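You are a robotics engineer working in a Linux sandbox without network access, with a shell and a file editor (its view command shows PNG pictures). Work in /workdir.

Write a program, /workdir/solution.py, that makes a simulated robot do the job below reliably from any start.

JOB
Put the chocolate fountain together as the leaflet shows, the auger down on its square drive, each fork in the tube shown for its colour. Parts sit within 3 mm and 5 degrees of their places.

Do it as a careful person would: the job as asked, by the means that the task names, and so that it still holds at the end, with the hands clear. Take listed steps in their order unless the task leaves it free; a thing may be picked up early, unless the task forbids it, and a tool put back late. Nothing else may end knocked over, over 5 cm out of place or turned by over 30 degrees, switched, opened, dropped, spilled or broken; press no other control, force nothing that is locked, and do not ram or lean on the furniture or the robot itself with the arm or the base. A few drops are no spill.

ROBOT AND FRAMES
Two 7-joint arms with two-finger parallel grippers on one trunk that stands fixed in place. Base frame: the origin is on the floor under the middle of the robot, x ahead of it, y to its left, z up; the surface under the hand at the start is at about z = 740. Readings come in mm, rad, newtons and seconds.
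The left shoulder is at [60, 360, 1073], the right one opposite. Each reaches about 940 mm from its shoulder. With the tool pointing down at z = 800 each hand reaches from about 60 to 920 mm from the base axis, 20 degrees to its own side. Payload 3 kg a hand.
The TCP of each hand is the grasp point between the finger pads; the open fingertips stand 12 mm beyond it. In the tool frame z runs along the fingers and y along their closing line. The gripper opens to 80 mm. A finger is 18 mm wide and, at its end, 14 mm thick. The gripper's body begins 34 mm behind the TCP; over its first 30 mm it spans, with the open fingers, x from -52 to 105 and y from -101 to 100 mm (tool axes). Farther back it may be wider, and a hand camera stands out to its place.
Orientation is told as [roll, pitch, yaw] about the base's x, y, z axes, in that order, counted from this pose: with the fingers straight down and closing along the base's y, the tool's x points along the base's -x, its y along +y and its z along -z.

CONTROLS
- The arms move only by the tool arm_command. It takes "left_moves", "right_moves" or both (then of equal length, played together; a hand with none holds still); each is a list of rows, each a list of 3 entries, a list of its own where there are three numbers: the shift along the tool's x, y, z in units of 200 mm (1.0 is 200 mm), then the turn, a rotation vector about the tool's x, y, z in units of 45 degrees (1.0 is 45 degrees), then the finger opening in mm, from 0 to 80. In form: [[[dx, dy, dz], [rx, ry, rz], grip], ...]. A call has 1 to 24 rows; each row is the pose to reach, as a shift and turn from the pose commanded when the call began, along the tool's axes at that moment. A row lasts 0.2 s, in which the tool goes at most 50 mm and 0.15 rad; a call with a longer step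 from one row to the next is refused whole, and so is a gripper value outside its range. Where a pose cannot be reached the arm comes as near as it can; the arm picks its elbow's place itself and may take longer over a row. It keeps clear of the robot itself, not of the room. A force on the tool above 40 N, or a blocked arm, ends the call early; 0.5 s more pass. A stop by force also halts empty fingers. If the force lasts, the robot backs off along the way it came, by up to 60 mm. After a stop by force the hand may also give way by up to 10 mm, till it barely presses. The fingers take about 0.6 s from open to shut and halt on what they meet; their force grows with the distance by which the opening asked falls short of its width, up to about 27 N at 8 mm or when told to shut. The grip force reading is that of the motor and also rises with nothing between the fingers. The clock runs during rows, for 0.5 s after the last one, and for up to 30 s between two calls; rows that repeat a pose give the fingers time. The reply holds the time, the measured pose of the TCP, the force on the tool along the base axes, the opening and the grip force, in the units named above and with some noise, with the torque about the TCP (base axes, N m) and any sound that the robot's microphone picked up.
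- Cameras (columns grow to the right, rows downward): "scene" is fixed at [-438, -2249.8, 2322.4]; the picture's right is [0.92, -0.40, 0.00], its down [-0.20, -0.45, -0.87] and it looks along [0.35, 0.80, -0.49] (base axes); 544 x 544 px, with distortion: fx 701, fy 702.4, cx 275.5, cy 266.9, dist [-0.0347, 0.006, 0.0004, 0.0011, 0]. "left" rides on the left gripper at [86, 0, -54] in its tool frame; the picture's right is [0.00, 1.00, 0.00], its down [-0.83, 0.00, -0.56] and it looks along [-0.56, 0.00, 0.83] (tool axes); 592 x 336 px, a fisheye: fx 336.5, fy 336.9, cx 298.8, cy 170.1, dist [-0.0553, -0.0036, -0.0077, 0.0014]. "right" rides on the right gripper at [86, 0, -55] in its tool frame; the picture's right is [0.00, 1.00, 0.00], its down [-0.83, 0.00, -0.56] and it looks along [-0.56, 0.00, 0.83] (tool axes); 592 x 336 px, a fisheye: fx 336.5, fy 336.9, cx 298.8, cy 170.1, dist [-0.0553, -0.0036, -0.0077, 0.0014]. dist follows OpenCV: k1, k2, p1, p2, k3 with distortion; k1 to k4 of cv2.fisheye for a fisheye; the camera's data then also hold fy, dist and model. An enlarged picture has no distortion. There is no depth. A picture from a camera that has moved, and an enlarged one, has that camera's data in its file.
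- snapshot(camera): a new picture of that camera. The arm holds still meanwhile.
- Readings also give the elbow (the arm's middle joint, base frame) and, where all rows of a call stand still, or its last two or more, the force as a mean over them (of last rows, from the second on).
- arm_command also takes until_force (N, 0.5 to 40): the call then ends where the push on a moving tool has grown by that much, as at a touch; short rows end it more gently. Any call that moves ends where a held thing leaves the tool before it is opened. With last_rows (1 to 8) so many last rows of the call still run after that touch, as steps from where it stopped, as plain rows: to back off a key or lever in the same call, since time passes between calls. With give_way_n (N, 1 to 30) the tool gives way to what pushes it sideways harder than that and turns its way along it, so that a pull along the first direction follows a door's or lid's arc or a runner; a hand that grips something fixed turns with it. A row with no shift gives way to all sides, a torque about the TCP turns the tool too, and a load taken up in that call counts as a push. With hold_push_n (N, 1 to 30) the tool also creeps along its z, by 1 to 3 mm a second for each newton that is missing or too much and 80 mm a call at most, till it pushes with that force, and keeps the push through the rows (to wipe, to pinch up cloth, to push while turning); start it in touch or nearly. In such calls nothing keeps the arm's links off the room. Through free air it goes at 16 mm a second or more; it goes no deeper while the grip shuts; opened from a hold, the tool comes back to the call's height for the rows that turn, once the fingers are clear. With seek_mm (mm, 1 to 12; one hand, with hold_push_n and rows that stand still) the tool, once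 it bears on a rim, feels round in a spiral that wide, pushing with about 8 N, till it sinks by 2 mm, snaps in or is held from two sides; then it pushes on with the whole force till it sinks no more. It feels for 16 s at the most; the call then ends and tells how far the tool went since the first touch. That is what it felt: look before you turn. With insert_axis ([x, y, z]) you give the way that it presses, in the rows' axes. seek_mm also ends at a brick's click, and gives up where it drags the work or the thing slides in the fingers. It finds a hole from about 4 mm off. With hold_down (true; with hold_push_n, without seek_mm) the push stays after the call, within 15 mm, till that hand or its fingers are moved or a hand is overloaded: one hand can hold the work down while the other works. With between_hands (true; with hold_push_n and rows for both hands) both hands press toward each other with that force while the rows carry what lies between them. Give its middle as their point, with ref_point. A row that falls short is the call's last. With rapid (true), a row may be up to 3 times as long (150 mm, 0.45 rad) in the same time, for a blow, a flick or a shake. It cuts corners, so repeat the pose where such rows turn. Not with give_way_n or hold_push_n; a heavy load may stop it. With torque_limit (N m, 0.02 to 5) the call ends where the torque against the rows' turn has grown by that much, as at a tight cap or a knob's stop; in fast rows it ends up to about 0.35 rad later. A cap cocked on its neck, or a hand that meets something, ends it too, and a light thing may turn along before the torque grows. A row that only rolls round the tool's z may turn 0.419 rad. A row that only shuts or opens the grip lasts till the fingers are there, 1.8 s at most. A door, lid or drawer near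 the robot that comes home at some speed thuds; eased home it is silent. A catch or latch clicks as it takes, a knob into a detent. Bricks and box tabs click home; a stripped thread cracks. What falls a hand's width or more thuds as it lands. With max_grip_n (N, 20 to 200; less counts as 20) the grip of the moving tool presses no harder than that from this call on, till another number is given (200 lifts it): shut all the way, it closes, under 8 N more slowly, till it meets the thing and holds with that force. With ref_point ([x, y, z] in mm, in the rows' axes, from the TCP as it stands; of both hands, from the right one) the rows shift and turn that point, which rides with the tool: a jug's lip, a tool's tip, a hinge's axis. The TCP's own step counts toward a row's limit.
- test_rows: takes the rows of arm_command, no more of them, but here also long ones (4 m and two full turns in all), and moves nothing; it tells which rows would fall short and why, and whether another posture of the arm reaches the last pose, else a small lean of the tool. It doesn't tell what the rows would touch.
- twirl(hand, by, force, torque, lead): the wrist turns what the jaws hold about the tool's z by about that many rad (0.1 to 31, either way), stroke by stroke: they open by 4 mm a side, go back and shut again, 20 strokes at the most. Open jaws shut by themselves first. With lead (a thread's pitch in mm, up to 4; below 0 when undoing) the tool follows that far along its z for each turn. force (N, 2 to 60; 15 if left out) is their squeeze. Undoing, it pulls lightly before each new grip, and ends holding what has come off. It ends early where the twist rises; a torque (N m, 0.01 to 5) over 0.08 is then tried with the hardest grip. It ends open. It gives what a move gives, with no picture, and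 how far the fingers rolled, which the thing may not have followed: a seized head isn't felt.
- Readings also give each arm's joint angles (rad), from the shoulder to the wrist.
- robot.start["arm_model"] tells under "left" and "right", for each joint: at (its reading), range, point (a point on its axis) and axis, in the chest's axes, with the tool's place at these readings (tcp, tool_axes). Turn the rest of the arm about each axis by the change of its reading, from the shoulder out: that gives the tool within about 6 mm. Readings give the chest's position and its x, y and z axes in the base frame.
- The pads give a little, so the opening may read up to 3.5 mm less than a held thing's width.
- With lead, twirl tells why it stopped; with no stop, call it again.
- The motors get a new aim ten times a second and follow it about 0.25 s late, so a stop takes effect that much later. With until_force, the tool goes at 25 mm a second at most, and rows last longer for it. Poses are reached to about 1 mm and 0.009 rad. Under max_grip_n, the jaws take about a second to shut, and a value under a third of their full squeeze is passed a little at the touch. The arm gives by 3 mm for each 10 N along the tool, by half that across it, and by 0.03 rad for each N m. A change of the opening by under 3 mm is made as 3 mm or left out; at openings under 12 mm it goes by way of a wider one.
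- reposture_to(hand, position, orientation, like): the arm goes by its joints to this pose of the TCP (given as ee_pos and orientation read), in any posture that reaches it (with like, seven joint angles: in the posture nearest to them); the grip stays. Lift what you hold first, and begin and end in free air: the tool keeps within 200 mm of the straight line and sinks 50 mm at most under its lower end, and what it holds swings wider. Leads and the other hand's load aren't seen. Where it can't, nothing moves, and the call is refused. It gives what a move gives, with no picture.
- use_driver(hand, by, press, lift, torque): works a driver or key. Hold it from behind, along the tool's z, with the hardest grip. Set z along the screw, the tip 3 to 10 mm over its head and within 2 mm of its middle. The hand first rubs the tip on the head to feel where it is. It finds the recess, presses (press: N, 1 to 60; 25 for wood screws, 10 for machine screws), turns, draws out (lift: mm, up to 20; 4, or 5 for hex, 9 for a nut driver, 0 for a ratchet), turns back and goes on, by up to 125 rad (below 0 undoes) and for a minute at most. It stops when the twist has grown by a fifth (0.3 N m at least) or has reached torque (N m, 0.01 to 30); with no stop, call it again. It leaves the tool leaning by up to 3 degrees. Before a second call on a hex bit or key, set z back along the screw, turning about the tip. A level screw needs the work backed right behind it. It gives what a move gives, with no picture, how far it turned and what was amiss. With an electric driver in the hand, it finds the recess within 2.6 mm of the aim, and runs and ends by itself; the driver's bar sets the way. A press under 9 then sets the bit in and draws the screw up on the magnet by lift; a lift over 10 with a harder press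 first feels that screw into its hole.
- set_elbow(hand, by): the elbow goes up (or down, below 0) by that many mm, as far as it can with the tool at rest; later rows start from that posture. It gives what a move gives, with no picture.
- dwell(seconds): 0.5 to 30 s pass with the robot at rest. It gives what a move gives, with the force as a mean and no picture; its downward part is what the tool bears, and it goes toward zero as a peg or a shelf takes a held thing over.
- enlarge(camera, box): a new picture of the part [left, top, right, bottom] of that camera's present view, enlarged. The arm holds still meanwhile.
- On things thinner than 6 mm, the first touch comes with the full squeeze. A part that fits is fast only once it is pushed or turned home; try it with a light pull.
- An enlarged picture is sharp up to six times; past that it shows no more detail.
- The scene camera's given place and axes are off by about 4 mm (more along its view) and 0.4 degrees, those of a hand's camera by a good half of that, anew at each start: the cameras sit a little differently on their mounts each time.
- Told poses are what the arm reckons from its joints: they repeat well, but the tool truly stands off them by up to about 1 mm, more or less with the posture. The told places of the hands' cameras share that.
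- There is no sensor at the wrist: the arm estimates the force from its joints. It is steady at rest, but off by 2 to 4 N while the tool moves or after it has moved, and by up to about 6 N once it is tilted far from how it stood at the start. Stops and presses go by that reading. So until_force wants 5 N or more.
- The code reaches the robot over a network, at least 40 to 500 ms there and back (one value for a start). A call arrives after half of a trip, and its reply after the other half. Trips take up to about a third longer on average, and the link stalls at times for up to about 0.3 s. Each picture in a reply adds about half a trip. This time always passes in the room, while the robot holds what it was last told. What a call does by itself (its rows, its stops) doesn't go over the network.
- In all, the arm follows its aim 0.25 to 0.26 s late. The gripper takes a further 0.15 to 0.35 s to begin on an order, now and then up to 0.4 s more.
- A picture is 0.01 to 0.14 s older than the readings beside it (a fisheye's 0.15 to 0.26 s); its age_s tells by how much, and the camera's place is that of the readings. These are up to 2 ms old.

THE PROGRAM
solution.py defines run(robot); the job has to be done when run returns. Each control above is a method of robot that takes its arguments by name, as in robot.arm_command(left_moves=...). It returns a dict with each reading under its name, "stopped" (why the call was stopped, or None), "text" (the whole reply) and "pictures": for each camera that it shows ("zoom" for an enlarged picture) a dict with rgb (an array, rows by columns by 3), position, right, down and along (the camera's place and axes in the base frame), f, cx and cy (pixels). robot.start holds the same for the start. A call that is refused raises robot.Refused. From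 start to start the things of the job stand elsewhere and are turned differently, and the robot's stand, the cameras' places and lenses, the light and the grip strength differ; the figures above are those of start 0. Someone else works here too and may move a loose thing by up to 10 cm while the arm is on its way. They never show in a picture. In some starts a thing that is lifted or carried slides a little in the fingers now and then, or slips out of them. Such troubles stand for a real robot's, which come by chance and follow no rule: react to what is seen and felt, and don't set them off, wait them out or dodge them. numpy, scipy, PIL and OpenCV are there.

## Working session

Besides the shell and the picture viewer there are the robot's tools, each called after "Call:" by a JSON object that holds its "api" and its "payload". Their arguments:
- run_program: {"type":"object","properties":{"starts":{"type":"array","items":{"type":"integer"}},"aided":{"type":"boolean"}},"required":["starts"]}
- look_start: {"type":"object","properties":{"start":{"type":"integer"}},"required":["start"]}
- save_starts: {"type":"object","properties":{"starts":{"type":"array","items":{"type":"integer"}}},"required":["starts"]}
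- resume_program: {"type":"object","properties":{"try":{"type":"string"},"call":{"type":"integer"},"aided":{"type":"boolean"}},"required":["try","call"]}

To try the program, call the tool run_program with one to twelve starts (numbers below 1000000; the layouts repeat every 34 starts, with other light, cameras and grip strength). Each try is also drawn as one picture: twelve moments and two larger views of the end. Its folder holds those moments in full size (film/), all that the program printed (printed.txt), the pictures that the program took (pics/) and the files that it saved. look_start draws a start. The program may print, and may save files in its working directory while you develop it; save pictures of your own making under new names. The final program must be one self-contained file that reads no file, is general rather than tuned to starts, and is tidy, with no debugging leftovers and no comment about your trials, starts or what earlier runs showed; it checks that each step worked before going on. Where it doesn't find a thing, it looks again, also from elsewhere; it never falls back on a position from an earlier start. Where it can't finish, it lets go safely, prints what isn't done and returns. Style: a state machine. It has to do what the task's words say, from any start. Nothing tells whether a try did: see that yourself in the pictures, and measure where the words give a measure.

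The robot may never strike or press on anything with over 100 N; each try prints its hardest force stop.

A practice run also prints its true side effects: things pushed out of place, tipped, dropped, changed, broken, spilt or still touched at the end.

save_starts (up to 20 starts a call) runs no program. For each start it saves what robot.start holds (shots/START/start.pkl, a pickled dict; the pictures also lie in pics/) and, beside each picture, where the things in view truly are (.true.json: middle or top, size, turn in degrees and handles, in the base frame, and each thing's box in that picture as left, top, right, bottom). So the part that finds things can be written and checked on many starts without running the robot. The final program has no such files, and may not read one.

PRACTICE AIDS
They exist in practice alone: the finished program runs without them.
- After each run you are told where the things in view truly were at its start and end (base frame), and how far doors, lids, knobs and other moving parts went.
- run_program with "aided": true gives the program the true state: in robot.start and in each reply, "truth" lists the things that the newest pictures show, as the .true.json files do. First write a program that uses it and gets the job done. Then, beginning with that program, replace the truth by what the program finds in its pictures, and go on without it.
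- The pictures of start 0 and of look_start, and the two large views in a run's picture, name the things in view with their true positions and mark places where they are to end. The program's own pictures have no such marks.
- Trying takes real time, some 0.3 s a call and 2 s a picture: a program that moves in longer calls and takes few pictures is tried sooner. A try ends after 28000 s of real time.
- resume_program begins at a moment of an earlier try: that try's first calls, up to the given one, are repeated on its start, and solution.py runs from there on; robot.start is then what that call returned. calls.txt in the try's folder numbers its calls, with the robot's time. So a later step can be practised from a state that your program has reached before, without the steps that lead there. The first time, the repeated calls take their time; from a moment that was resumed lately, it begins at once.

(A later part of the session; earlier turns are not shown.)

```bash
cd /workdir; cat src/e_space.py
```

```text
# ---------------------------------------------------------------------------------- free space

# Balls (x, y, z, radius) in the tool's axes that enclose a hand with its camera, and one finger from its pad out.
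HAND_BALLS = np.array([*((x, y, -45, 12) for x in (-11, 11) for y in np.linspace(-93, 93, 9)),
                       *((0, y, z, 31) for z in (-68, -100) for y in np.linspace(-78, 78, 5)),
                       (-38, 0, -56, 22), (-38, 0, -76, 22), (95, 0, -68, 21), (65, 0, -85, 12), (40, 0, -92, 16),
                       (0, -62, -130, 38), (0, 62, -130, 38), *((0, 0, z, 50) for z in (-135, -180, -220, -262))], float)
FINGER_BALLS = np.array([*itertools.product((-5, 5), (4, 10), (8, 0), (4,)), (0, 16, -20, 11)], float)

# Balls around wrist and forearm: how far toward the elbow, how far aside, and their radius.
ARM_BALLS = np.array([(0, -5, 54), (0, 40, 52), (0, 85, 54), (60, 102, 32), (100, 100, 30), (140, 90, 34),
                      (185, 45, 52), (235, 0, 60), (300, 0, 62), (384, 0, 85)], float)
AMPLE, EMPTY_CRUISE, LADEN_CRUISE = 25.0, 250.0, 75.0


def finger_balls(opening):
    one = FINGER_BALLS + np.multiply.outer(opening, [0, 0.5, 0, 0])[..., None, :]
    return np.concatenate([one, one * [1, -1, 1, 1]], -2)


def carried(poses, balls):
    """Balls of the tool's axes, in the base frame for each pose."""
    centres = poses[..., None, :3] + balls[..., :3] @ np.swapaxes(tool_axes(poses), -1, -2)
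    return np.concatenate([centres, np.broadcast_to(balls[..., 3:], centres.shape[:-1] + (1,))], -1)


def arm_state(hand, poses):
    """With the elbow up: balls around the forearm, by how much (mm or degrees) the joints stay off their limits, and the wrist's bend."""
    x, y, z = np.moveaxis(tool_axes(poses), -1, 0)
    flange = poses[..., :3] - 207 * z
    out = unit(flange - shoulder(hand))
    for _ in range(7):
        wrist = flange - 88 * out
        span, line = norm(wrist - shoulder(hand)), unit(wrist - shoulder(hand))
        above = unit(UP - line * line[..., 2:])
        d = np.clip(span, 100, 719)[..., None]
        bend = np.arccos((392.8 ** 2 + d * d - 326.6 ** 2) / (2 * 392.8 * d)) + 0.2116
        fore = np.cos(bend) * line - np.sin(bend) * above
        out = unit(fore - z * dot(fore, z)[..., None])
    pivot = np.cross(z, out)
    twist = np.degrees(np.arccos(np.clip(dot(np.cross(line, above), pivot), -1, 1)))
    flex = np.degrees(np.arccos(np.clip(dot(fore, z), -1, 1)))
    plain = bearing(line) - poses[..., 3]
    roll = SIDE[hand] * (plain + wrap(np.degrees(np.arctan2(dot(out, y), -dot(out, x))) - plain))
    slack = np.min([718 - span, span - 250, 145 - twist, 2 * flex - 16, 165 - flex, 204 - roll, roll + 114], 0)
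    centres = wrist[..., None, :] - ARM_BALLS[:, :1] * fore[..., None, :] + ARM_BALLS[:, 1:2] * SIDE[hand] * pivot[..., None, :]
    return np.concatenate([centres, np.broadcast_to(ARM_BALLS[:, 2:], centres.shape[:-1] + (1,))], -1), slack, flex


def whole_arm(hand, poses, balls):
    return np.concatenate([carried(poses, balls), arm_state(hand, poses)[0]], -2)


def gap_between(balls, others):
    gaps = norm(balls[..., :, None, :3] - others[..., None, :, :3]) - balls[..., :, None, 3] - others[..., None, :, 3]
    return gaps.min((-1, -2))


def effort(change):
    """The length of a move, with a turn counted as the way of the hand's far corners."""
    return np.hypot(norm(change[..., :3]), 2.0 * norm(change[..., 3:]))


def drawn_in(hand, pose):
    """The pose, moved toward its shoulder as far as the arm's reach asks for."""
    options = shifted(pose, np.arange(0, 300, 15)[:, None] * heading(bearing(shoulder(hand) - pose[:3])))
    slack = arm_state(hand, options)[1]
    return pose if slack[0] > 0 else options[np.argmax(slack > 10)]


PARKED = {hand: np.array([400.0, 400.0 * SIDE[hand], 1150.0, 0.0, 0.0]) for hand in HANDS}
PARKED_BALLS = {hand: np.r_[whole_arm(hand, pose, np.array([(20, y, -50, 85) for y in (-40, 40)], float)),
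                            [np.r_[shoulder(hand) + rise * UP, 120] for rise in (0, 160)]] for hand, pose in PARKED.items()}


def off_parked(hand, poses):
    """The room between an arm in these poses and the other one, parked."""
    return gap_between(whole_arm(hand, poses, HAND_BALLS), PARKED_BALLS[OTHER[hand]])


class Space:
    """What an arm must keep off: things, the room and the balls of the other arm. shunned: hands and poses that have failed."""

    def __init__(self, things, room, shunned, other=None):
        self.things, self.room, self.shunned, self.other = things, room, shunned, other

    def gap(self, balls, skip=None):
        """The room around each set of balls, as far as it matters."""
        points = balls[..., :3]
        least = self.room.distance(points) if self.room else points[..., 2] - TABLE
        for thing in self.things:
            near = norm(points - (thing.top + thing.foot) / 2) < balls[..., 3] + (220 if thing.kind == "base" else 160)
            if thing is not skip and near.any():
                least[near] = np.minimum(least[near], thing.distance(points[near]))
        least = (least - balls[..., 3]).min(-1)
        return least if self.other is None else np.minimum(least, gap_between(balls, self.other))

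    def merit(self, hand, poses, opening, between=None):
        """How good poses are: the room around arm and fingers, less a toll near the joints' limits."""
        arm, slack, _ = arm_state(hand, poses)
        able, merit = slack >= 0, slack - 500
        fingers = carried(poses[able], finger_balls(np.broadcast_to(opening, able.shape)[able]))
        room = np.minimum(self.gap(np.concatenate([carried(poses[able], HAND_BALLS), arm[able]], -2)), 6 * self.gap(fingers, between))
        merit[able] = np.minimum(room, AMPLE) - 0.3 * np.maximum(20 - slack[able], 0)
        return merit

    def route(self, hand, start, goal, balls, laden, margin, leeway, strays):
        """A short chain of straight moves from start to goal, or None. An empty hand keeps high; a load stays low, over the table.
        The wrist stays bent, as the elbow swings aside when it passes through straight. The margin is kept except near a tight end,
        and with more leeway the way may stay tight for longer. strays: how many places around each end are tried at random."""
        def excess(poses):
            return carried(poses, balls)[..., 2].min(-1) - TABLE - (LADEN_CRUISE if laden else EMPTY_CRUISE)

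        nodes = [start, goal]
        for aside, (away, down) in itertools.product((0, -60, 60) * laden, ((200, excess(goal)), (200, 0), (110, 0))):
            nodes.append(drawn_in(hand, shifted(goal, away * heading(bearing(start - goal) + aside) - down * UP)))
        for end, lift, pull in itertools.product((start, goal), (45, 100, 170, 250, 330, 410), (0, 130)):
            nodes.append(drawn_in(hand, shifted(end, [-pull, 0, lift])))
        for end, x, y, z in itertools.product((start, goal), (430, 600), (100, 330), (1120, 1270)):
            nodes.append(np.r_[x, y * SIDE[hand], z, end[3:]])
        for end in (start, goal):
            nodes += list(end + np.random.default_rng(0).uniform([-200, -160, 0, -45, 0], [40, 160, 260, 45, 0], (strays, 5)))
        if min(start[4], goal[4]) < -25:
            nodes += [np.r_[node[:4], 0] for node in nodes if node[4] < -25]
        nodes = np.array(nodes)
        room, slack = self.gap(whole_arm(hand, nodes, balls)), arm_state(hand, nodes)[1]

        def free(i, j):
            poses = np.linspace(nodes[i], nodes[j], int(effort(nodes[j] - nodes[i]) / 12) + 2)
            wanted = np.min(room[:2] + np.maximum(0.15 * effort(poses[:, None] - nodes[:2]) - leeway, -4), 1)
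            return (arm_state(hand, poses)[1].min() >= min(0.0, slack[:2].min() - 2)
                    and (self.gap(whole_arm(hand, poses, balls)) >= np.minimum(wanted, margin)).all())

        steps, low, high = nodes[:, None] - nodes, np.maximum(-excess(nodes), 0), np.maximum(excess(nodes), 0)
        cost = effort(steps) + 15 + norm(steps[..., :2]) * np.maximum(low[:, None], low) / 40
        bends = arm_state(hand, nodes + np.linspace(0.1, 0.9, 5)[:, None, None, None] * steps)[2]
        cost += effort(steps) * np.maximum(35 - bends, 0).mean(0) / 3
        if laden:
            cost += effort(steps) * (high[:, None] + high) / 200 + 4 * self.room.exposure(nodes)
        cost[:, 2 + np.flatnonzero((room[2:] < min(margin, room[:2].min() - 4)) | (slack[2:] < 0))] = 0
        proven = set()
        for _ in range(1500):
            before = dijkstra(cost, indices=0, return_predecessors=True)[1]
            if before[1] < 0:
                break
            chain = [1]
            while chain[0]:
                chain.insert(0, before[chain[0]])
            for leg in zip(chain, chain[1:]):
                if leg not in proven and not free(*leg):
                    cost[leg] = 0
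                    break
                proven.add(leg)
            else:
                return nodes[chain[1:]]


class Scene:
    """What is known of the table and of the work done."""

    def __init__(self):
        self.base = self.pot = self.room = self.rest = self.order = None
        self.loose, self.planted, self.shunned, self.last_seen, self.built = [], [], [], {}, 0

    def wanted(self):
        """What is still to be put in place, in its order."""
        forks = [Thing("fork", self.base.top, AXES, colour) for colour in COLOURS if colour not in self.planted]
        return [*map(self.seat, range(self.built, len(STEPS))), *forks]

    def missing(self):
        """What is wanted but has no known place, as it was last."""
        lacking = Counter(thing.name for thing in self.wanted()) - Counter(thing.name for thing in self.loose)
        return [self.last_seen.get(thing.name, thing) for thing in self.wanted() if lacking[thing.name]]

    def seat(self, step):
        kind, height = STEPS[step]
        return Thing(kind, np.r_[self.base.top[:2], TABLE + height], self.base.axes)

    def tower_top(self):
        """What the next part goes on."""
        return [self.base, *(self.seat(step) for step in range(self.built) if STEPS[step][0] in ("basin", "riser"))][-1]

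    def tube(self, colour):
        return Thing("tube", self.base.foot + self.base.axes @ np.r_[TUBE_PLACES[self.order.index(colour)], TUBE_TOP])

    def planted_fork(self, colour):
        return Thing("fork", self.tube(colour).top + HANDLE_LENGTH * UP, self.base.axes, colour)

    def home(self, thing):
        """Where a thing belongs, if its turn has come."""
        if thing.colour:
            return self.planted_fork(thing.colour)
        return self.seat(self.built) if thing.kind == STEPS[self.built][0] else None

    def in_pot(self):
        return Thing("auger", self.pot.foot + (POT_FLOOR + KINDS["auger"].height) * UP)

    def tick_off(self, thing):
        self.planted += [thing.colour] * (thing.kind == "fork")
        self.built += thing.kind != "fork"

    def add(self, thing):
        """Takes note of a loose thing that has been seen from close by."""
        thing.inspected = True
        self.loose.append(thing)

    def lose(self, thing):
        self.loose = [other for other in self.loose if other is not thing]
        self.last_seen[thing.name] = thing

    def shift(self, thing, found):
        """Takes note that a standing thing has been moved. The auger may have gone along with its pot."""
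        if thing is self.pot:
            self.pot, self.loose = found, [other for other in self.loose if other.kind != "auger"]
        else:
            self.loose = [found if other is thing else other for other in self.loose]

    def things(self, step=None):
        """All that stands about now, or when the turn of a later step has come."""
        if not self.base:
            return []
        step = self.built if step is None else step
        used = {kind for kind, _ in STEPS[self.built:]} - {kind for kind, _ in STEPS[step:]}
        return [self.base, *([self.pot] if self.pot else []), *map(self.seat, range(step)), *map(self.planted_fork, self.planted),
                *(thing for thing in self.loose if thing.kind not in used)]

    def space(self, step=None, without=None, other=None):
        return Space([thing for thing in self.things(step) if thing is not without], self.room, self.shunned, other)

    def free_places(self, thing, tilt, hands):
        """The thing on bare table with this tilt, in many ways: first those with room, near these hands and far from the edge."""
        others = [other for other in self.things() if other is not thing]
        spots = np.array(list(itertools.product(*(np.arange(low + 30, high - 30, 20.0) for low, high in zip(*SURVEY_AREA)))))
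        ways = tilted(tilt, np.arange(0.0, 360.0, 30.0 if 0 < tilt < 180 else 360.0))
        points = spots[:, None, None] + (np.linspace(-0.5, 0.5, 5)[:, None] * thing.shape.height * ways[:, None])[..., :2]
        table = np.minimum(self.room.plan.at(self.room.inland, points), self.room.distance(np.insert(points, 2, TABLE + 60, -1)))
        gap = np.min([plan_distance(points, others), table + 10, norm(points - self.rest) - 90], 0).min(-1) - thing.drop(AXES[0])
        reach = np.max([norm(spots - shoulder(hand)[:2]) for hand in hands], 0)
        toll = 0.2 * np.maximum(reach - 560, 0) + 0.3 * self.room.exposure(spots)
        worth = np.where(gap > 18, np.minimum(gap, 60) - toll[:, None], -np.inf)
        while worth.max() > -np.inf:
            spot, way = np.unravel_index(worth.argmax(), worth.shape)
            worth[norm(spots - spots[spot]) < 50, way] = -np.inf
            yield thing.stood(spots[spot], ways[way])
```

```bash
cd /workdir; cat src/f_plan.py
```

```text
# ------------------------------------------------------------------------------------ planning

# A way to hold a thing: how far below its top the TCP lies, the hand's pitch if it stood upright, and its width there.
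Style = namedtuple("Style", "depth lean width")

# A hand takes thing in this style with the pose pick. The placer, that hand or the other, leaves it at target with the pose drop.
Errand = namedtuple("Errand", "score purpose thing hand placer target style pick opening drop", defaults=[None] * 9)

YAWS = np.arange(-270.0, 271.0, 7.5)
PITCHES = (0, 10, 17, 24, 30, 36, 42, 48, -8, -15)
SLIM_LEANS, STEEP_LEANS = (0, -10, -20, -30, 10), (-25, -35, -42, -48, -55)
MOST_PITCH, MOST_SKEW = 62.0, 53.0
HOPELESS, POOR, FAIR, GOOD = -40.0, -3.0, 8.0, 17.0


def tip_reach(pitch):
    """How far the fingertips reach below the TCP."""
    return 12 * np.cos(np.radians(pitch)) + 9 * np.abs(np.sin(np.radians(pitch)))


def top_style(thing, lean):
    return Style(thing.shape.depth - tip_reach(lean), lean, thing.shape.width)


def top_styles(thing):
    leans = (SLIM_LEANS if thing.kind in SLIM else PITCHES) + STEEP_LEANS * bool(thing.kind == "auger" or thing.tilt > 10 and not thing.colour)
    return [top_style(thing, lean) for lean in leans]


def side_styles(thing, leans):
    """Ways to hold a thing that lies or stands on its head: with the hand's pitch added to these leans, or straight from within."""
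    return [Style(depth, lean + pitch, width) for depth, width in thing.shape.holds for lean in leans for pitch in PITCHES
            if width > 0 or lean == -180 and abs(pitch) <= 10]


def giving_styles(thing):
    """Those that leave its top to the other hand, within sight."""
    return [style for style in side_styles(thing, (-90, -180))
            if style.lean < -70 and (thing.shape.depth + 18 < style.depth < HANDLE_LENGTH or style.width < 0)]


def lean_of(load):
    return np.degrees(np.arctan2(load.up[0], -load.up[2]))


def slope(thing, yaws):
    """How far a thing leans toward these headings."""
    return np.degrees(np.arctan2(heading(yaws) @ thing.up, thing.up[2]))


def grips(thing, styles, yaws):
    """Poses, by style and yaw, that hold a thing. On one that lies, the tips stay just clear of its bed;
    one that stands is held nearer to the tips when the hand is stretched out."""
    depth, lean, _ = np.array(styles, float).T[..., None]
    pitch = wrap(lean + slope(thing, yaws))
    raised = thing.lying * np.maximum(tip_reach(pitch) - thing.drop(AXES[0]) + 1, 0)
    short = (thing.tilt < 10) * 0.45 * np.clip(pitch - 36, 0, 12)
    return pose_of(thing.top - depth[..., None] * thing.up + raised[..., None] * UP + short[..., None] * heading(yaws), yaws, pitch)


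def poses_for(load, target, yaws):
    """Poses in which a load, given in the tool's axes, stands or lies as target does."""
    poses = pose_of(target.foot, yaws, wrap(lean_of(load) + slope(target, yaws)))
    return shifted(poses, -tool_axes(poses) @ load.foot)


def placing_yaws(target, yaw=0.0):
    return yaw + YAWS if abs(target.up[2]) > 0.99 else bearing(target.up) + 180.0 * np.arange(-2, 3)


def squared(thing, pose):
    """A thing as it sits once the fingers have shut on it."""
    side = heading(pose[3] + 90)
    up, grip = unit(thing.up - side * dot(thing.up, side)), thing.top + thing.up * dot(pose[:3] - thing.top, thing.up)
    return thing.at(grip + side * dot(pose[:3] - grip, side) + up * dot(thing.top - grip, thing.up), frame_about(up, thing.axes[:, 0]))


def release_opening(thing):
    return thing.shape.width + (7 if thing.kind == "fork" else 14)


def lift_off(space, thing):
    """The shift that frees a thing before it travels: straight up, or along a rod that sticks out aslant."""
    way = thing.up * np.sign(thing.up[2]) if thing.kind in SLIM and 0.3 < abs(thing.up[2]) < 0.95 else UP
    shifts = np.arange(30.0, 250.0, 5.0)[:, None] * np.r_[way, 0]
    return shifts[np.argmax(space.gap(thing.balls() + shifts[:, None], thing) > 12), :3]


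def entry(scene, target, step):
    """How far over its place a thing's foot is clear of what it goes on or into."""
    summit = TUBE_TOP if target.kind == "fork" else max([KINDS["base"].height + 15, *(height for _, height in STEPS[:step])])
    return TABLE + summit + 12 - target.foot[2]


def rate(space, hand, poses, opening, lift, between=None):
    """The merit of the worst pose on the way to each of these and away by the shift lift, less tolls for awkward and shunned ones."""
    way = np.stack([poses, backed(poses), shifted(poses, lift / 2), shifted(poses, lift)])
    winding = np.abs(poses[..., 3] - bearing(poses[..., :3] - shoulder(hand)))
    toll = np.maximum(0.12 * poses[..., 4], -0.3 * poses[..., 4]) + 0.01 * winding
    toll += sum(15 * (effort(way - pose) < 40).any(0) for side, pose in space.shunned if side == hand)
    merit, apart = space.merit(hand, way, opening, between).min(0), np.full(toll.shape, np.inf)
    across = (merit > -100) & (SIDE[hand] * poses[..., 1] < 0)
    apart[across] = off_parked(hand, way[-1][across])
    return np.minimum(merit, apart - 10) - toll


def picks(space, hand, thing, styles):
    """Poses, by style and yaw, in which a hand may take a thing, their openings and their ratings."""
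    yaws, width = YAWS + wrap(bearing(thing.up), 7.5), np.array(styles)[:, 2:]
    poses, skews = grips(thing, styles, yaws), np.minimum(np.abs(np.arcsin(0.9999 * heading(yaws + 90) @ thing.up)), 1.5)
    spare = release_opening(thing) - thing.shape.width + 2 if thing.lying else 22
    openings = width / np.cos(skews) + 18 * np.tan(skews) + spare
    able = (np.degrees(skews) < MOST_SKEW) & (openings < 70 + spare) & (np.abs(poses[..., 4]) < MOST_PITCH)
    openings, ratings = np.minimum(openings, 80) * (width > 0), np.full(able.shape, -1000.0)
    ratings[able] = rate(space, hand, poses[able], openings[able], lift_off(space, thing), thing)
    ratings -= 0.25 * thing.shape.width / thing.shape.depth * np.degrees(skews) + 4 * (width < 10)
    swings, balls = able & thing.lying & (skews > 0.02), thing.balls()
    for share in (0.5, 1.0) * bool(swings.any()):
        tcp, turns = poses[swings][:, None, :3], turned(share * wrap(bearing(thing.up) - poses[swings][:, 3], 180))
        swung = np.concatenate([tcp + (balls[:, :3] - tcp) @ turns, np.tile(balls[:, 3:], (len(tcp), 1, 1))], -1)
        ratings[swings] = np.minimum(ratings[swings], 4 * space.gap(swung, thing))
    return poses, openings, ratings


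def placings(space, hand, target, styles, lift):
    """Poses, by style and yaw, in which a hand may leave a thing at its target, and their ratings."""
    planting = target.kind == "fork" and not target.lying
    aslant = np.add.outer(np.arange(-60.0, 61.0, 10.0), [-360, 0, 360]).ravel()
    poses = grips(target, styles, bearing(-target.axes[:, 0]) + aslant if planting else placing_yaws(target))
    able, ratings = np.abs(poses[..., 4]) < MOST_PITCH, np.full(poses.shape[:-1], -1000.0)
    ratings[able] = rate(space, hand, poses[able], release_opening(target), lift * UP)
    if planting:
        ratings -= 8 * (wrap(aslant) != 0) + 0.05 * np.abs(wrap(aslant))
    if target.kind == "auger" and not target.lying:
        ratings = np.minimum(ratings, minimum_filter1d(space.merit(hand, poses, release_opening(target)), 15, axis=1))
    return poses, ratings


def matched(errand, styles, taking, leaving):
    """The errand with its best pick and drop. These are of one style, unless there is a single drop to go with any."""
    (poses, openings, takes), (drops, ratings) = taking, leaving
    scores = np.minimum(takes.max(1), ratings.max(1))
    style = np.argmax(scores + 0.1 * (takes.max(1) + ratings.max(1)))
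    way, end = takes[style].argmax(), style % len(drops)
    return errand._replace(score=errand.score + scores[style], style=styles[style], pick=poses[style, way], opening=openings[style, way],
                           drop=drops[end, ratings[end].argmax()])


class Delivery:
    """The ways to bring a loose thing to its place in the fountain, once the turn of a step has come."""

    def __init__(self, scene, thing, step):
        self.scene, self.thing, self.step, self.styles = scene, thing, step, top_styles(thing)
        self.target = scene.planted_fork(thing.colour) if thing.colour else scene.seat(step)
        lift = entry(scene, self.target, step) + 20
        self.ends = {hand: placings(scene.space(step, thing), hand, self.target, self.styles, lift) for hand in HANDS}
        self.limit = max(ratings.max() for _, ratings in self.ends.values())
        self.direct = self.starting_at(thing)

    def starting_at(self, place):
        """The best errand for the thing at this place: by one hand, or from hand to hand."""
        space, options = self.scene.space(self.step, self.thing), []
        space.things.append(place)
        for placer, (drops, ratings) in self.ends.items():
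            errand = Errand(0.0, "plant" if place.colour else "seat", place, placer, placer, self.target)
            options.append(matched(errand, self.styles, picks(space, placer, place, self.styles), (drops, ratings)))
            styles = giving_styles(place)
            if styles and place.tilt > 30:
                unbent = np.array(self.styles)[:, 1] <= 0
                end = drops[unbent].reshape(1, -1, 5), ratings[unbent].reshape(1, -1)
                options.append(matched(errand._replace(hand=OTHER[placer]), styles, picks(space, OTHER[placer], place, styles), end))
        return best(options)

    def by_the_table(self):
        """The best errand that first puts it on the table at a better place."""
        scene, thing, options = self.scene, self.thing, [Errand(-np.inf)]
        styles = self.styles + side_styles(thing, (-90, 90, -180)) * bool(thing.tilt > 30)
        placer = max(HANDS, key=lambda hand: self.ends[hand][1].max())
        for hand in HANDS:
            taking = picks(scene.space(), hand, thing, styles)
            enough = min(taking[2].max(), self.limit, GOOD)
            places = [*itertools.islice(scene.free_places(thing, 0.0, (hand,)), 15 * (thing.lying and not thing.colour)),
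                      *itertools.islice(scene.free_places(thing, thing.resting_tilt(), (hand, OTHER[placer]) if thing.lying else (hand,)), 60)]
            for place in places:
                if max(best(options).score, self.direct.score + 4) >= enough:
                    break
                leaving = placings(scene.space(without=thing), hand, place, styles, 40.0)
                option = matched(Errand(0.0, "aside", thing, hand, hand, place), styles, taking, leaving)
                if option.score > best(options).score:
                    options.append(option._replace(score=min(option.score, self.starting_at(place).score)))
        return best(options)


def next_part(scene, moved):
    """The errand for the next step, or first one that saves a part which would be hard to take in its turn."""
    waiting, errands = sorted(scene.loose, key=lambda thing: norm(thing.middle[:2] - scene.base.top[:2])), []
    for step in range(scene.built, len(STEPS)):
        thing = next(thing for thing in waiting if thing.kind == STEPS[step][0])
        waiting.remove(thing)
        delivery = Delivery(scene, thing, step)
        errands.append(delivery.direct)
        if delivery.direct.score < min(FAIR, delivery.limit - 4) and moved[thing.name] < 3 and (thing.lying or thing.kind != "auger"):
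            aside = delivery.by_the_table()
            if aside.score > max(delivery.direct.score + 4, POOR if step > scene.built else HOPELESS):
                return aside
    return errands[0]


def next_fork(scene, moved):
    """The best errand for any of the forks: to its tube, or else to where the giving hand can take it."""
    deliveries = [Delivery(scene, fork, scene.built) for fork in scene.loose]
    options = [delivery.direct for delivery in deliveries]
    for delivery in deliveries:
        if best(options).score < min(FAIR, delivery.limit - 4) and moved[delivery.thing.name] < 3:
            aside = delivery.by_the_table()
            options.append(aside._replace(score=aside.score - 4))
    return best(options)


def plan_relief(scene, hand, load):
    """The errand that rids a hand of its load: on bare table, as near to a pose of rest as the hand can bring it."""
    pitches = [wrap(lean_of(load) + way * tilt) for tilt in load.resting_tilts() for way in (-1, 1)]
    pitch = np.clip(min(pitches, key=lambda option: abs(option - 10)), -25, 45)
    for place in itertools.islice(scene.free_places(load, round(abs(wrap(pitch - lean_of(load)))), (hand,)), 80):
        poses = poses_for(load, place, placing_yaws(place))
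        ratings = rate(scene.space(), hand, poses, release_opening(load), 40.0 * UP)
        if ratings.max() > POOR:
            return Errand(ratings.max(), "aside", load, hand, hand, place, drop=poses[ratings.argmax()])
    raise NoWay(f"there is no place to put the {load.name} down")


def plan_meeting(scene, giver, load, style):
    """The pose in which the giver holds out its load, and that in which the other hand takes it by its top in this style."""
    space, taker, opening = scene.space(), OTHER[giver], min(style.width + 22, 80)
    tilt, yaws = 90.0 * (abs(lean_of(load)) > 125), SIDE[taker] * np.arange(0.0, 181.0, 15.0)
    gives = np.array(list(itertools.product((380, 450, 520), range(-270, 271, 90), TABLE + np.arange(200, 441, 80), yaws, [wrap(lean_of(load) + tilt)])))
    takes = pose_of(gives[:, :3] + tool_axes(gives) @ (load.top - style.depth * load.up), gives[:, 3] - 180 * SIDE[taker], style.lean - tilt)
    ways = np.stack([gives, backed(gives)]), np.stack([takes, backed(takes)])
    merits = np.min([*space.merit(giver, ways[0], opening), *space.merit(taker, ways[1], opening), space.gap(carried(gives, load.balls())) - 25,
                     off_parked(giver, gives) - 30, off_parked(taker, takes) - 30], 0)
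    slack = np.min([*arm_state(giver, ways[0])[1], *arm_state(taker, ways[1])[1]], 0)
    bonus = 0.05 * np.minimum(slack, 60) - 0.03 * (gives[:, 2] - TABLE) - 0.05 * scene.room.exposure(gives)
    some = np.argsort(-merits - bonus)[:100]
    arms = whole_arm(giver, ways[0][:, some], HAND_BALLS), whole_arm(taker, takes[some], np.r_[HAND_BALLS, finger_balls(opening)])
    merits = np.min([merits[some], *(10 + gap_between(*arms))], 0)
    if merits.max() < POOR:
        raise NoWay("the hands find no place to meet")
    choice = some[np.argmax(merits + bonus[some])]
    return gives[choice], takes[choice]


def look_poses(point, pitch, distance):
    """Poses of all yaws in which the camera looks at a point from a distance."""
    poses = pose_of(point, YAWS, pitch)
    return shifted(poses, -tool_axes(poses) @ (CAMERA + distance * SIGHT))


def plan_looks(scene, point, distance):
    """Two pairs of a hand and a pose that see a point well: one from above if it can, the other from another side."""
    space, poses = scene.space(), np.concatenate([look_poses(point, pitch, distance) for pitch in (45, 20, 0, -12, -30)])
    ways = -tool_axes(poses) @ SIGHT
    sights = np.insert(point + np.arange(40, distance, 20)[:, None] * ways[:, None], 3, 15.0, -1)
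    ratings = np.array([rate(space, hand, poses, 80.0, 0 * UP) for hand in HANDS]) + 0.4 * np.minimum(space.gap(sights), 10)
    if ratings.max() < -20:
        raise NoWay("no camera can look there")
    side, first = np.unravel_index(np.argmax(ratings + 30 * ways[:, 2]), ratings.shape)
    ratings[side] += 3
    other, second = np.unravel_index(np.argmax(ratings + 25 * np.minimum(norm(ways - ways[first]), 0.8)), ratings.shape)
    return (HANDS[side], poses[first]), (HANDS[other], poses[second])


def plan_sights(scene, hand):
    """Poses from which a hand's camera sees the base, from sides and ranges as different as can be."""
    poses = []
    for share, pitch, distance in ((0.0, 0, 240), (0.25, 25, 320), (0.5, 0, 210), (0.75, 25, 210), (1.0, 0, 290)):
        options = look_poses(scene.base.top + scene.base.axes @ [62, 0, -6], pitch, distance)
        options = options[scene.space().merit(hand, options, 80.0) > 20]
        poses += [options[int(share * (len(options) - 1))]] if len(options) else []
    return poses
```

```bash
cd /workdir; cat src/g_rig.py; sed -n 1,230p src/h_job.py
```

```text
# ---------------------------------------------------------------------------------------- arms

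class Rig:
    """The two arms with their cameras. load: what a hand holds, in its tool's axes, and caught: at what opening.
    last: where a load was last felt."""

    def __init__(self, robot):
        self.robot, self.reply = robot, robot.start
        self.yaw = {hand: np.degrees(self.reply[hand + "_orientation"][2]) for hand in HANDS}
        self.grip = {hand: min(self.opening(hand), 80.0) for hand in HANDS}
        self.load, self.last, self.caught = dict.fromkeys(HANDS), None, {}
        self.mount = {hand: np.zeros(6) for hand in HANDS}
        self.lens = {hand: self._view(hand, robot.start["pictures"][hand]) for hand in HANDS}

    def frame(self, hand):
        turn = Rotation.from_euler("xyz", self.reply[hand + "_orientation"]).as_matrix()
        return np.array(self.reply[hand + "_ee_pos"], float), turn * [-1, 1, -1]

    def pose(self, hand):
        tcp, axes = self.frame(hand)
        yaw = self.yaw[hand] + wrap(bearing(axes[:, 1]) - 90 - self.yaw[hand])
        return pose_of(tcp, yaw, np.degrees(np.arctan2(axes[2, 0], -axes[2, 2])))

    def opening(self, hand):
        return float(self.reply[hand + "_opening"])

    def held(self, hand):
        return self.load[hand].out_of(*self.frame(hand))

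    def hold(self, hand, thing):
        self.load[hand], self.last = thing.into(*self.frame(hand)), thing

    def holder(self):
        return next((hand for hand in HANDS if self.load[hand]), None)

    def balls(self, hand):
        fingers = finger_balls(max(self.opening(hand), self.grip[hand]))
        return np.concatenate([HAND_BALLS, fingers, *([self.load[hand].balls()] if self.load[hand] else [])])

    def _note(self, reply):
        self.reply = reply
        for hand in filter(self.load.get, HANDS):
            self.last = self.held(hand)
            if abs(self.opening(hand) - self.grip[hand]) < min(abs(self.caught[hand] - self.grip[hand]) / 2, 6.5):
                self.load[hand] = None
                raise Trouble(f"the {self.last.name} has slipped out of the fingers")

    def _command(self, hand, rows, **limits):
        """Tells why the rows were stopped, if they were. If that is a loss of the load, the fingers get time to show it."""
        self._note(self.robot.arm_command(**{hand + "_moves": rows}, **limits))
        stopped = self.reply["stopped"]
        if stopped and "left the tool" in stopped:
            self._note(self.robot.dwell(seconds=1.5))
            raise Trouble(f"the {hand} hand has lost its hold")
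        return stopped

    def move(self, hand, goal, pace=40.0, **limits):
        """A straight move that starts and ends softly. Tells why it was stopped, if it was."""
        start, (tcp, axes) = self.pose(hand), self.frame(hand)
        length = max(norm(goal[:3] - start[:3]) / pace, norm(goal[3:] - start[3:]) / 7.0)
        count = int(length) + (1 if length < 0.4 else 3)
        steps = np.minimum(np.minimum(np.arange(count) + 1, np.arange(count, 0, -1)), 3)
        poses = start + np.cumsum(steps)[:, None] / steps.sum() * (goal - start)
        for chunk in np.array_split(poses, 1 + count // 22):
            turns = Rotation.from_matrix(axes.T @ tool_axes(chunk)).as_rotvec(degrees=True) / 45
            rows = [[shift.tolist(), turn.tolist(), self.grip[hand]] for shift, turn in zip((chunk[:, :3] - tcp) @ axes / 200, turns)]
            self.yaw[hand], tcp, axes = chunk[-1, 3], chunk[-1, :3], tool_axes(chunk[-1])
            if stopped := self._command(hand, rows, **limits):
                return stopped

    def go(self, hand, goal, pace=40.0):
        if stopped := self.move(hand, goal, pace):
            raise Trouble(f"the {hand} arm was stopped: {stopped}")

    def lift(self, hand, shift):
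        self.go(hand, shifted(self.pose(hand), shift), 15.0)

    def draw_back(self, hand):
        self.go(hand, drawn_in(hand, backed(self.pose(hand))), 20.0)

    def raise_elbow(self, hand):
        """Undoes the roll of the upper arm, which builds up as the tool turns and swings the elbow aside."""
        for _ in range(2):
            joints = np.array(self.reply[hand + "_joint angles"], float)
            if abs(joints[2]) > 0.16:
                joints[[0, 2]] += 1.25 * joints[2] * np.array([np.cos(joints[1]), -1])
                with contextlib.suppress(self.robot.Refused):
                    self._note(self.robot.reposture_to(hand=hand, position=self.reply[hand + "_ee_pos"],
                                                       orientation=self.reply[hand + "_orientation"], like=joints.tolist()))

    def settle(self, hand, goal):
        """Goes to a nearby pose as exactly as the arm can."""
        for _ in range(4):
            if effort(goal - self.pose(hand)) < 0.6:
                return
            self.go(hand, goal, 20.0)
        if effort(goal - self.pose(hand)) > 4:
            raise Trouble(f"the {hand} hand does not reach its place")

    def feel(self, hand, shift, force=8.0):
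        """Moves slowly by a shift, till a touch at most. Tells whether there was one."""
        return bool(self.move(hand, shifted(self.pose(hand), shift), 10.0, until_force=force))

    def fingers(self, hand, opening):
        self.grip[hand] = min(float(opening), 80.0)
        self._command(hand, [[[0, 0, 0], [0, 0, 0], self.grip[hand]]])

    def grasp(self, hand, thing, pose, width):
        """Comes in from the backed pose and shuts the fingers on a thing, or spreads them in it."""
        opening = self.grip[hand]
        self.settle(hand, backed(pose))
        if self.feel(hand, pose[:3] - self.pose(hand)[:3]):
            if norm(pose[:3] - self.pose(hand)[:3]) > 2.5:
                self.draw_back(hand)
                raise Trouble(f"the {hand} hand has met something on its way to the {thing.name}")
            self.go(hand, backed(self.pose(hand), 1.5), 5.0)
        self.fingers(hand, 0 if width > 0 else 30)
        if abs(self.opening(hand) - abs(width)) > 4:
            self.fingers(hand, opening)
            self.draw_back(hand)
            raise Trouble(f"the fingers have not caught the {thing.name}")
        self.caught[hand] = self.opening(hand)
        self.hold(hand, squared(thing, self.pose(hand)))

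    def let_go(self, hand):
        """Lets go and draws back. Tells where the load is left."""
        thing, self.load[hand] = self.held(hand), None
        self.fingers(hand, 0 if self.grip[hand] else release_opening(thing))
        self.draw_back(hand)
        return thing

    def look(self, hand, points=None, margin=15.0):
        """A picture at rest: an enlarged one that shows these points with a margin, or else the whole view."""
        self._note(self.robot.dwell(seconds=0.5))
        if points is not None:
            lens, (tcp, axes) = self.lens[hand], self.frame(hand)
            points = lens.tcp + (points - tcp) @ axes @ lens.tool.T
            size = np.array(lens.rgb.shape[1::-1])
            pixels = np.clip(lens.project(points), 0, size)
            half = np.ptp(pixels, axis=0).max() / 2
            if half < 0.6 * size.min():
                half = np.clip(half + margin * lens.scale(points.mean(0)), 46, size.min() / 2)
                middle = np.clip((pixels.min(0) + pixels.max(0)) / 2, half, size - half)
                box = [int(value) for value in np.r_[middle - half, middle + half]]
                return self._view(hand, self.robot.enlarge(camera=hand, box=box)["pictures"]["zoom"])
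        return self._view(hand, self.robot.snapshot(camera=hand)["pictures"][hand])

    def look_at(self, hand, *things, among=()):
        eye = carried(self.pose(hand), np.r_[CAMERA, 0][None])[0, :3]
        return self.look(hand, np.concatenate([thing.wire(eye, among)[0] for thing in things]))

    def _view(self, hand, picture):
        return View(picture, *self.frame(hand), self.opening(hand), self.mount[hand])


# ----------------------------------------------------------------------------------- close looks

PLAIN = 0.42


def fit_upright(view, thing, reach=16.0, among=()):
    """An upright thing that stands at a known height."""
    return fit(view, thing, AXES * [reach, reach, 0.3], among=among)


def fit_auger(view, auger, shifts, turns, pivot, among):
    """The auger, whichever way its flight is turned."""
    spun = [auger.at(auger.top, auger.axes @ turned(angle)) for angle in range(0, 360, 30)]
    return best(fit(view, option, shifts, [*turns, 18 * auger.up], pivot, among) for option in spun)


def fit_screwed(view, auger, among):
    """The auger, screwed along its flight. That looks the same all the way, so only its ends tell how far."""
    options = [auger.at(auger.top + by * auger.up, auger.axes @ turned(360 * by / FLIGHT_PITCH)) for by in np.arange(-14, 15, 2.0)]
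    return best(fit(view, option, [auger.up], among=among) for option in options)


def fit_potted(view, scene):
    """The auger in its pot, in which it may lean. The pot is found anew if it shows."""
    pot = fit_upright(view, scene.pot)
    if is_plain(pot) and (is_plain(pot, 0.1) or norm(pot.thing.top - scene.pot.top) > 5):
        scene.pot = pot.thing
    auger = scene.in_pot()
    return fit_auger(view, auger, AXES * [2.5, 2.5, 0.5], 5 * AXES[:2], auger.foot + 35 * UP, [scene.pot])


def fit_lying_fork(view, fork):
    """A fork that lies flat. Till it has been seen from close by, it may point either way."""
    middle, yaw = fork.top - HANDLE_LENGTH / 2 * fork.up, bearing(-fork.up)
    options = [lying_fork(fork.colour, middle, yaw + flip, middle[2] - TABLE) for flip in ((0,) if fork.inspected else (0, 180))]
    return best(fit(view, option, option.axes.T * [[0.5], [10], [16]], [8 * UP], middle) for option in options)


def fit_loose(view, thing, scene):
    """A loose thing, near the place and in the pose in which it is thought to be."""
    if thing.kind == "fork" and abs(thing.tilt - 90) < 0.3:
        return fit_lying_fork(view, thing)
    if thing.kind == "auger" and thing.tilt < 10 and norm(thing.foot - scene.pot.foot) < 20:
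        return fit_potted(view, scene)
    if thing.stands_on_table():
        found = fit_upright(view, thing)
        others = [Thing(kind, thing.foot + KINDS[kind].height * UP) for kind in TIERS if thing.kind in TIERS and kind != thing.kind]
        return Fit(thing, 0.0) if any(fit_upright(view, other).score > found.score + 0.1 for other in others) else found
    turns = [5 * UP, 2 * leaning(thing.up)[:, 1], *[20 * thing.up] * (thing.kind in SLIM)]
    found = fit(view, thing, AXES * [6, 6, 1.5], turns, thing.middle, scene.things())
    return fit_screwed(view, found.thing, scene.things()) if thing.kind == "auger" else found


def fit_across(views, thing, among):
    """A thing laid on several views in turn, each time across the line of sight."""
    scores = []
    for view, reach in zip(views * 2, np.linspace(4.0, 1.5, 2 * len(views))):
        across = frame_about(unit(thing.middle - view.place), AXES[0]).T[:2]
        turns = [*(reach * 60 / max(thing.shape.height, 40) * thing.axes.T[:2]), *[20 * thing.up] * (thing.kind in SLIM)]
        thing, score = fit(view, thing, reach * across, turns, thing.middle, among)
        scores.append(score)
    return Fit(thing, np.mean(scores[len(views):]))


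def rested(thing):
    """The thing upright on the table, or a fork flat on its bed, if it is seen near to that."""
    options = [thing.at(np.r_[thing.middle[:2], TABLE + thing.shape.height], AXES)] * (thing.kind in HOLLOW)
    options += [lying_fork(thing.colour, thing.top - HANDLE_LENGTH / 2 * thing.up, bearing(-thing.up), bed) for bed in FORK_BEDS if thing.colour]
    return next((option for option in options if abs(option.tilt - thing.tilt) < 6 and abs(option.middle[2] - thing.middle[2]) < 4.5), thing)


def locate(views, lead, scene):
    """A lost thing near a lead: just as the lead has it, or in any other pose. It has to show more plainly in an odd pose,
    in the place of another thing, or at the edge of the views."""
    among, found = scene.things(), Search(views, lead, scene.things()).nearby(30.0)
    options = [lead, *(option.thing for option in found[:5] if option.score > 0.75 * found[0].score)]
    if lead.kind == "auger":
        options = [fit_auger(views[0], way, 3 * AXES, 3 * way.axes.T[:2], way.middle, among).thing
                   for option in options[:3] for way in (option, option.laid(option.middle, -option.up))]
        options += [way.at(way.top + turns * FLIGHT_PITCH * way.up) for way in options[2:] for turns in (-1, 1)]

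    def oddity(thing):
        if at_home(thing, scene.home(thing)):
            return 0.0
        edges = thing.wire(views[0].place)[0]
        clash = np.mean(np.min([scene.room.distance(edges), *(other.distance(edges) for other in among)], 0) < 1)
        shown = np.mean([view.sees(view.project(edges)) for view in views])
        return max(clash - 0.5, 0) + 0.6 * max(0.75 - shown, 0) + (not thing.rests_on_table()) * (0.06 + 0.04 * (thing.tilt > 110))
    return best(Fit(thing, score - oddity(thing)) for thing, score in (fit_across(views, option, among) for option in options))


def find_leads(before, plan, scene, thing):
    """Poses in which a lost thing may be, the likeliest first: those that it would have by design, then mere places."""
    known, home = scene.things(), scene.home(thing)
    leads = [home] if home and norm((home.top - thing.top)[:2]) < 50 else []
    if thing.kind == "auger":
        leads += [scene.in_pot()] * bool(norm((scene.pot.top - thing.top)[:2]) < 130)
    else:
        leads += find_forks(plan, [thing.colour], known) if thing.colour else find_parts(plan, [thing.kind], known)
    likeness = 0.3 + plan.share(12.0, lambda log: tint(log, thing.colour) > 0.1) if thing.colour else 1.0
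    on_table, on_base = (blobs(plan, likeness * novelty(before, plan, things))[:3] for things in (known, known[1:]))
    for place in [*on_table, thing.middle[:2], *on_base]:
        if all(norm(place - lead.middle[:2]) > 35 for lead in leads):
            leads.append(thing.stood(place, tilted(thing.resting_tilts()[-1], 0.0)))
    return leads + [thing.laid(scene.base.top + 65 * heading(yaw) + 20 * UP, heading(yaw + 90)) for yaw in (0, 120, 240)]


def at_home(thing, home):
    return home is not None and norm(thing.top - home.top) < (6.0 if thing.colour else 3.5) and thing.tilt < 6


def is_plain(found, beyond=0.0):
    """Whether enough of a thing's edges show. Those of the auger are white on white."""
    return found.score > PLAIN + beyond - 0.06 * (found.thing.kind == "auger")


def plain(found):
    if not is_plain(found):
        raise Trouble(f"the {found.thing.name} is not where it was")
    return found.thing


# ------------------------------------------------------------------------------------- the job

SURVEY_POSES = (("left", (540, 380, 1100, 0, 25)), ("left", (660, 330, 1080, 0, 0)), ("left", (560, 100, 1100, 0, 15)),
                ("right", (540, -250, 1100, 0, 25)), ("right", (660, -220, 1080, 0, 0)), ("right", (660, -20, 1060, 0, -10)))
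LEAFLET_AREA = ((760, -300), (1000, 100))
ELSEWHERE = np.array([(0, 0, 0, 0, 0), (-30, 50, 30, 20, 0), (20, -50, 10, -20, 0), (-70, 0, 70, 0, -5)], float)
PECKS = np.array([0 * UP, 0 * UP, *(1.5 * heading(np.arange(0, 360, 90))), *(2.8 * heading(np.arange(30, 390, 60))),
                  *(4.5 * heading(np.arange(0, 360, 45)))])
SEATED, DRIVE_HEIGHT, PLAY = 6.0, 12.0, 0.7


class Job:
    """The state machine: each state does one thing, checks it, and returns the next state."""

    MOST_TROUBLES, MOST_STATES = 8, 90

    def __init__(self, robot):
        self.rig, self.scene, self.faults = Rig(robot), Scene(), (Trouble, ValueError, robot.Refused)
        self.errand = self.first_views = self.leads = None
        self.troubles, self.states, self.moved, self.tower_axis = Counter(), Counter(), Counter(), {}
        self.vantage = self.misses = 0
        self.calibrated = self.retried = False

    def run(self):
        state = self.survey
        while state:
            step = self.progress()
            self.states[step] += 1
            if self.troubles[step] >= self.MOST_TROUBLES or self.states[step] > self.MOST_STATES:
                return self.give_up()
            try:
                state = state()
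            except self.faults as trouble:
                print(f"{state.__name__}: {trouble}")
                self.troubles[step] += 1
                state = self.recover

    def progress(self):
        return self.scene.built + len(self.scene.planted)

    # ------------------------------------------------------------------------------ finding out

    def survey(self):
        self.vantage = self.troubles[0]
        self.first_views = self.look_over()
        plan = Plan(self.first_views, *SURVEY_AREA, 1.5)
        self.scene.base = find_base(plan)
        self.take_stock(plan)
        if not self.scene.pot or len(self.scene.missing()) > self.vantage:
            raise Trouble("not all of the kit is in sight")
        return self.read_leaflet

    def read_leaflet(self):
        scene, (low, high) = self.scene, np.array(LEAFLET_AREA, float)
        corners = leaflet_marks(np.array([(x, y, TABLE) for x, y in itertools.product(*zip(low, high))]))
        first, foot, _ = read_marks(self.rig.look("right", corners.reshape(-1, 3)), low, high)
        order, foot, score = read_marks(self.rig.look("right", leaflet_marks(foot), 30), foot[:2] - 15, foot[:2] + 15)
        if order != first or score < 0.3:
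            raise Trouble("the leaflet's plan cannot be read")
        print("forks, from the base's +y to its -y:", ", ".join(order))
        scene.order, scene.room = order, Room(self.first_views, scene.things(), foot)
        return self.calibrate

    def calibrate(self):
        """Finds how each hand's camera sits on its mount, from several sights of the base."""
        rig, scene = self.rig, self.scene
        for hand in reversed(HANDS):
            sightings, middle = [], scene.base.top + 62 * scene.base.axes[:, 0]
            for pose in plan_sights(scene, hand):
                self.travel(hand, pose, 80)
                view = rig.look_at(hand, scene.base)
                found = fit(view, scene.base, AXES * [10, 10, 8], [4 * UP], middle)
                found = fit(view, found.thing, AXES * 1.5, AXES * 1.0, middle)
                if found.score > PLAIN:
                    sightings.append((view, found.thing))
            if len(sightings) < 3:
                raise Trouble(f"the {hand} camera has too few sights of the base")
            rig.mount[hand], scene.base = solve_mount(sightings, scene.base)
        for view, (hand, _) in zip(self.first_views, SURVEY_POSES):
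            view.remount(rig.mount[hand])
        self.take_stock(Plan(self.first_views, *SURVEY_AREA, 1.5))
        self.calibrated = True
        self.troubles.clear()
        return self.choose

    def look_over(self):
        """Views of the whole table: from other places after each miss, and from high enough."""
        views = []
        for hand, pose in SURVEY_POSES:
            options = shifted(pose + ELSEWHERE[(self.vantage + self.misses) % len(ELSEWHERE)], np.arange(0, 300, 20)[:, None] * UP)
            options = np.array([drawn_in(hand, option) for option in options])
            self.travel(hand, options[np.argmax(self.scene.space().gap(whole_arm(hand, options, self.rig.balls(hand))) > 40)], 80)
            views.append(self.rig.look(hand))
            views[-1].open *= 1 - views[-1].covered_by([self.rig.held(hand)] if self.rig.load[hand] else [])
        return views

    def take_stock(self, plan):
        scene = self.scene
        parts = find_parts(plan, ["pot", *(kind for kind, _ in STEPS if kind != "auger")], [scene.base])
        forks = find_forks(plan, COLOURS, [scene.base, *parts])
        scene.pot = next((part for part in parts if part.kind == "pot"), scene.pot)
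        scene.loose = [part for part in parts if part.kind != "pot"] + forks + ([scene.in_pot()] if scene.pot else [])
        scene.rest = np.mean([thing.middle[:2] for thing in forks or [scene.base]], 0)

    def choose(self):
        scene, self.errand, self.retried = self.scene, None, False
```

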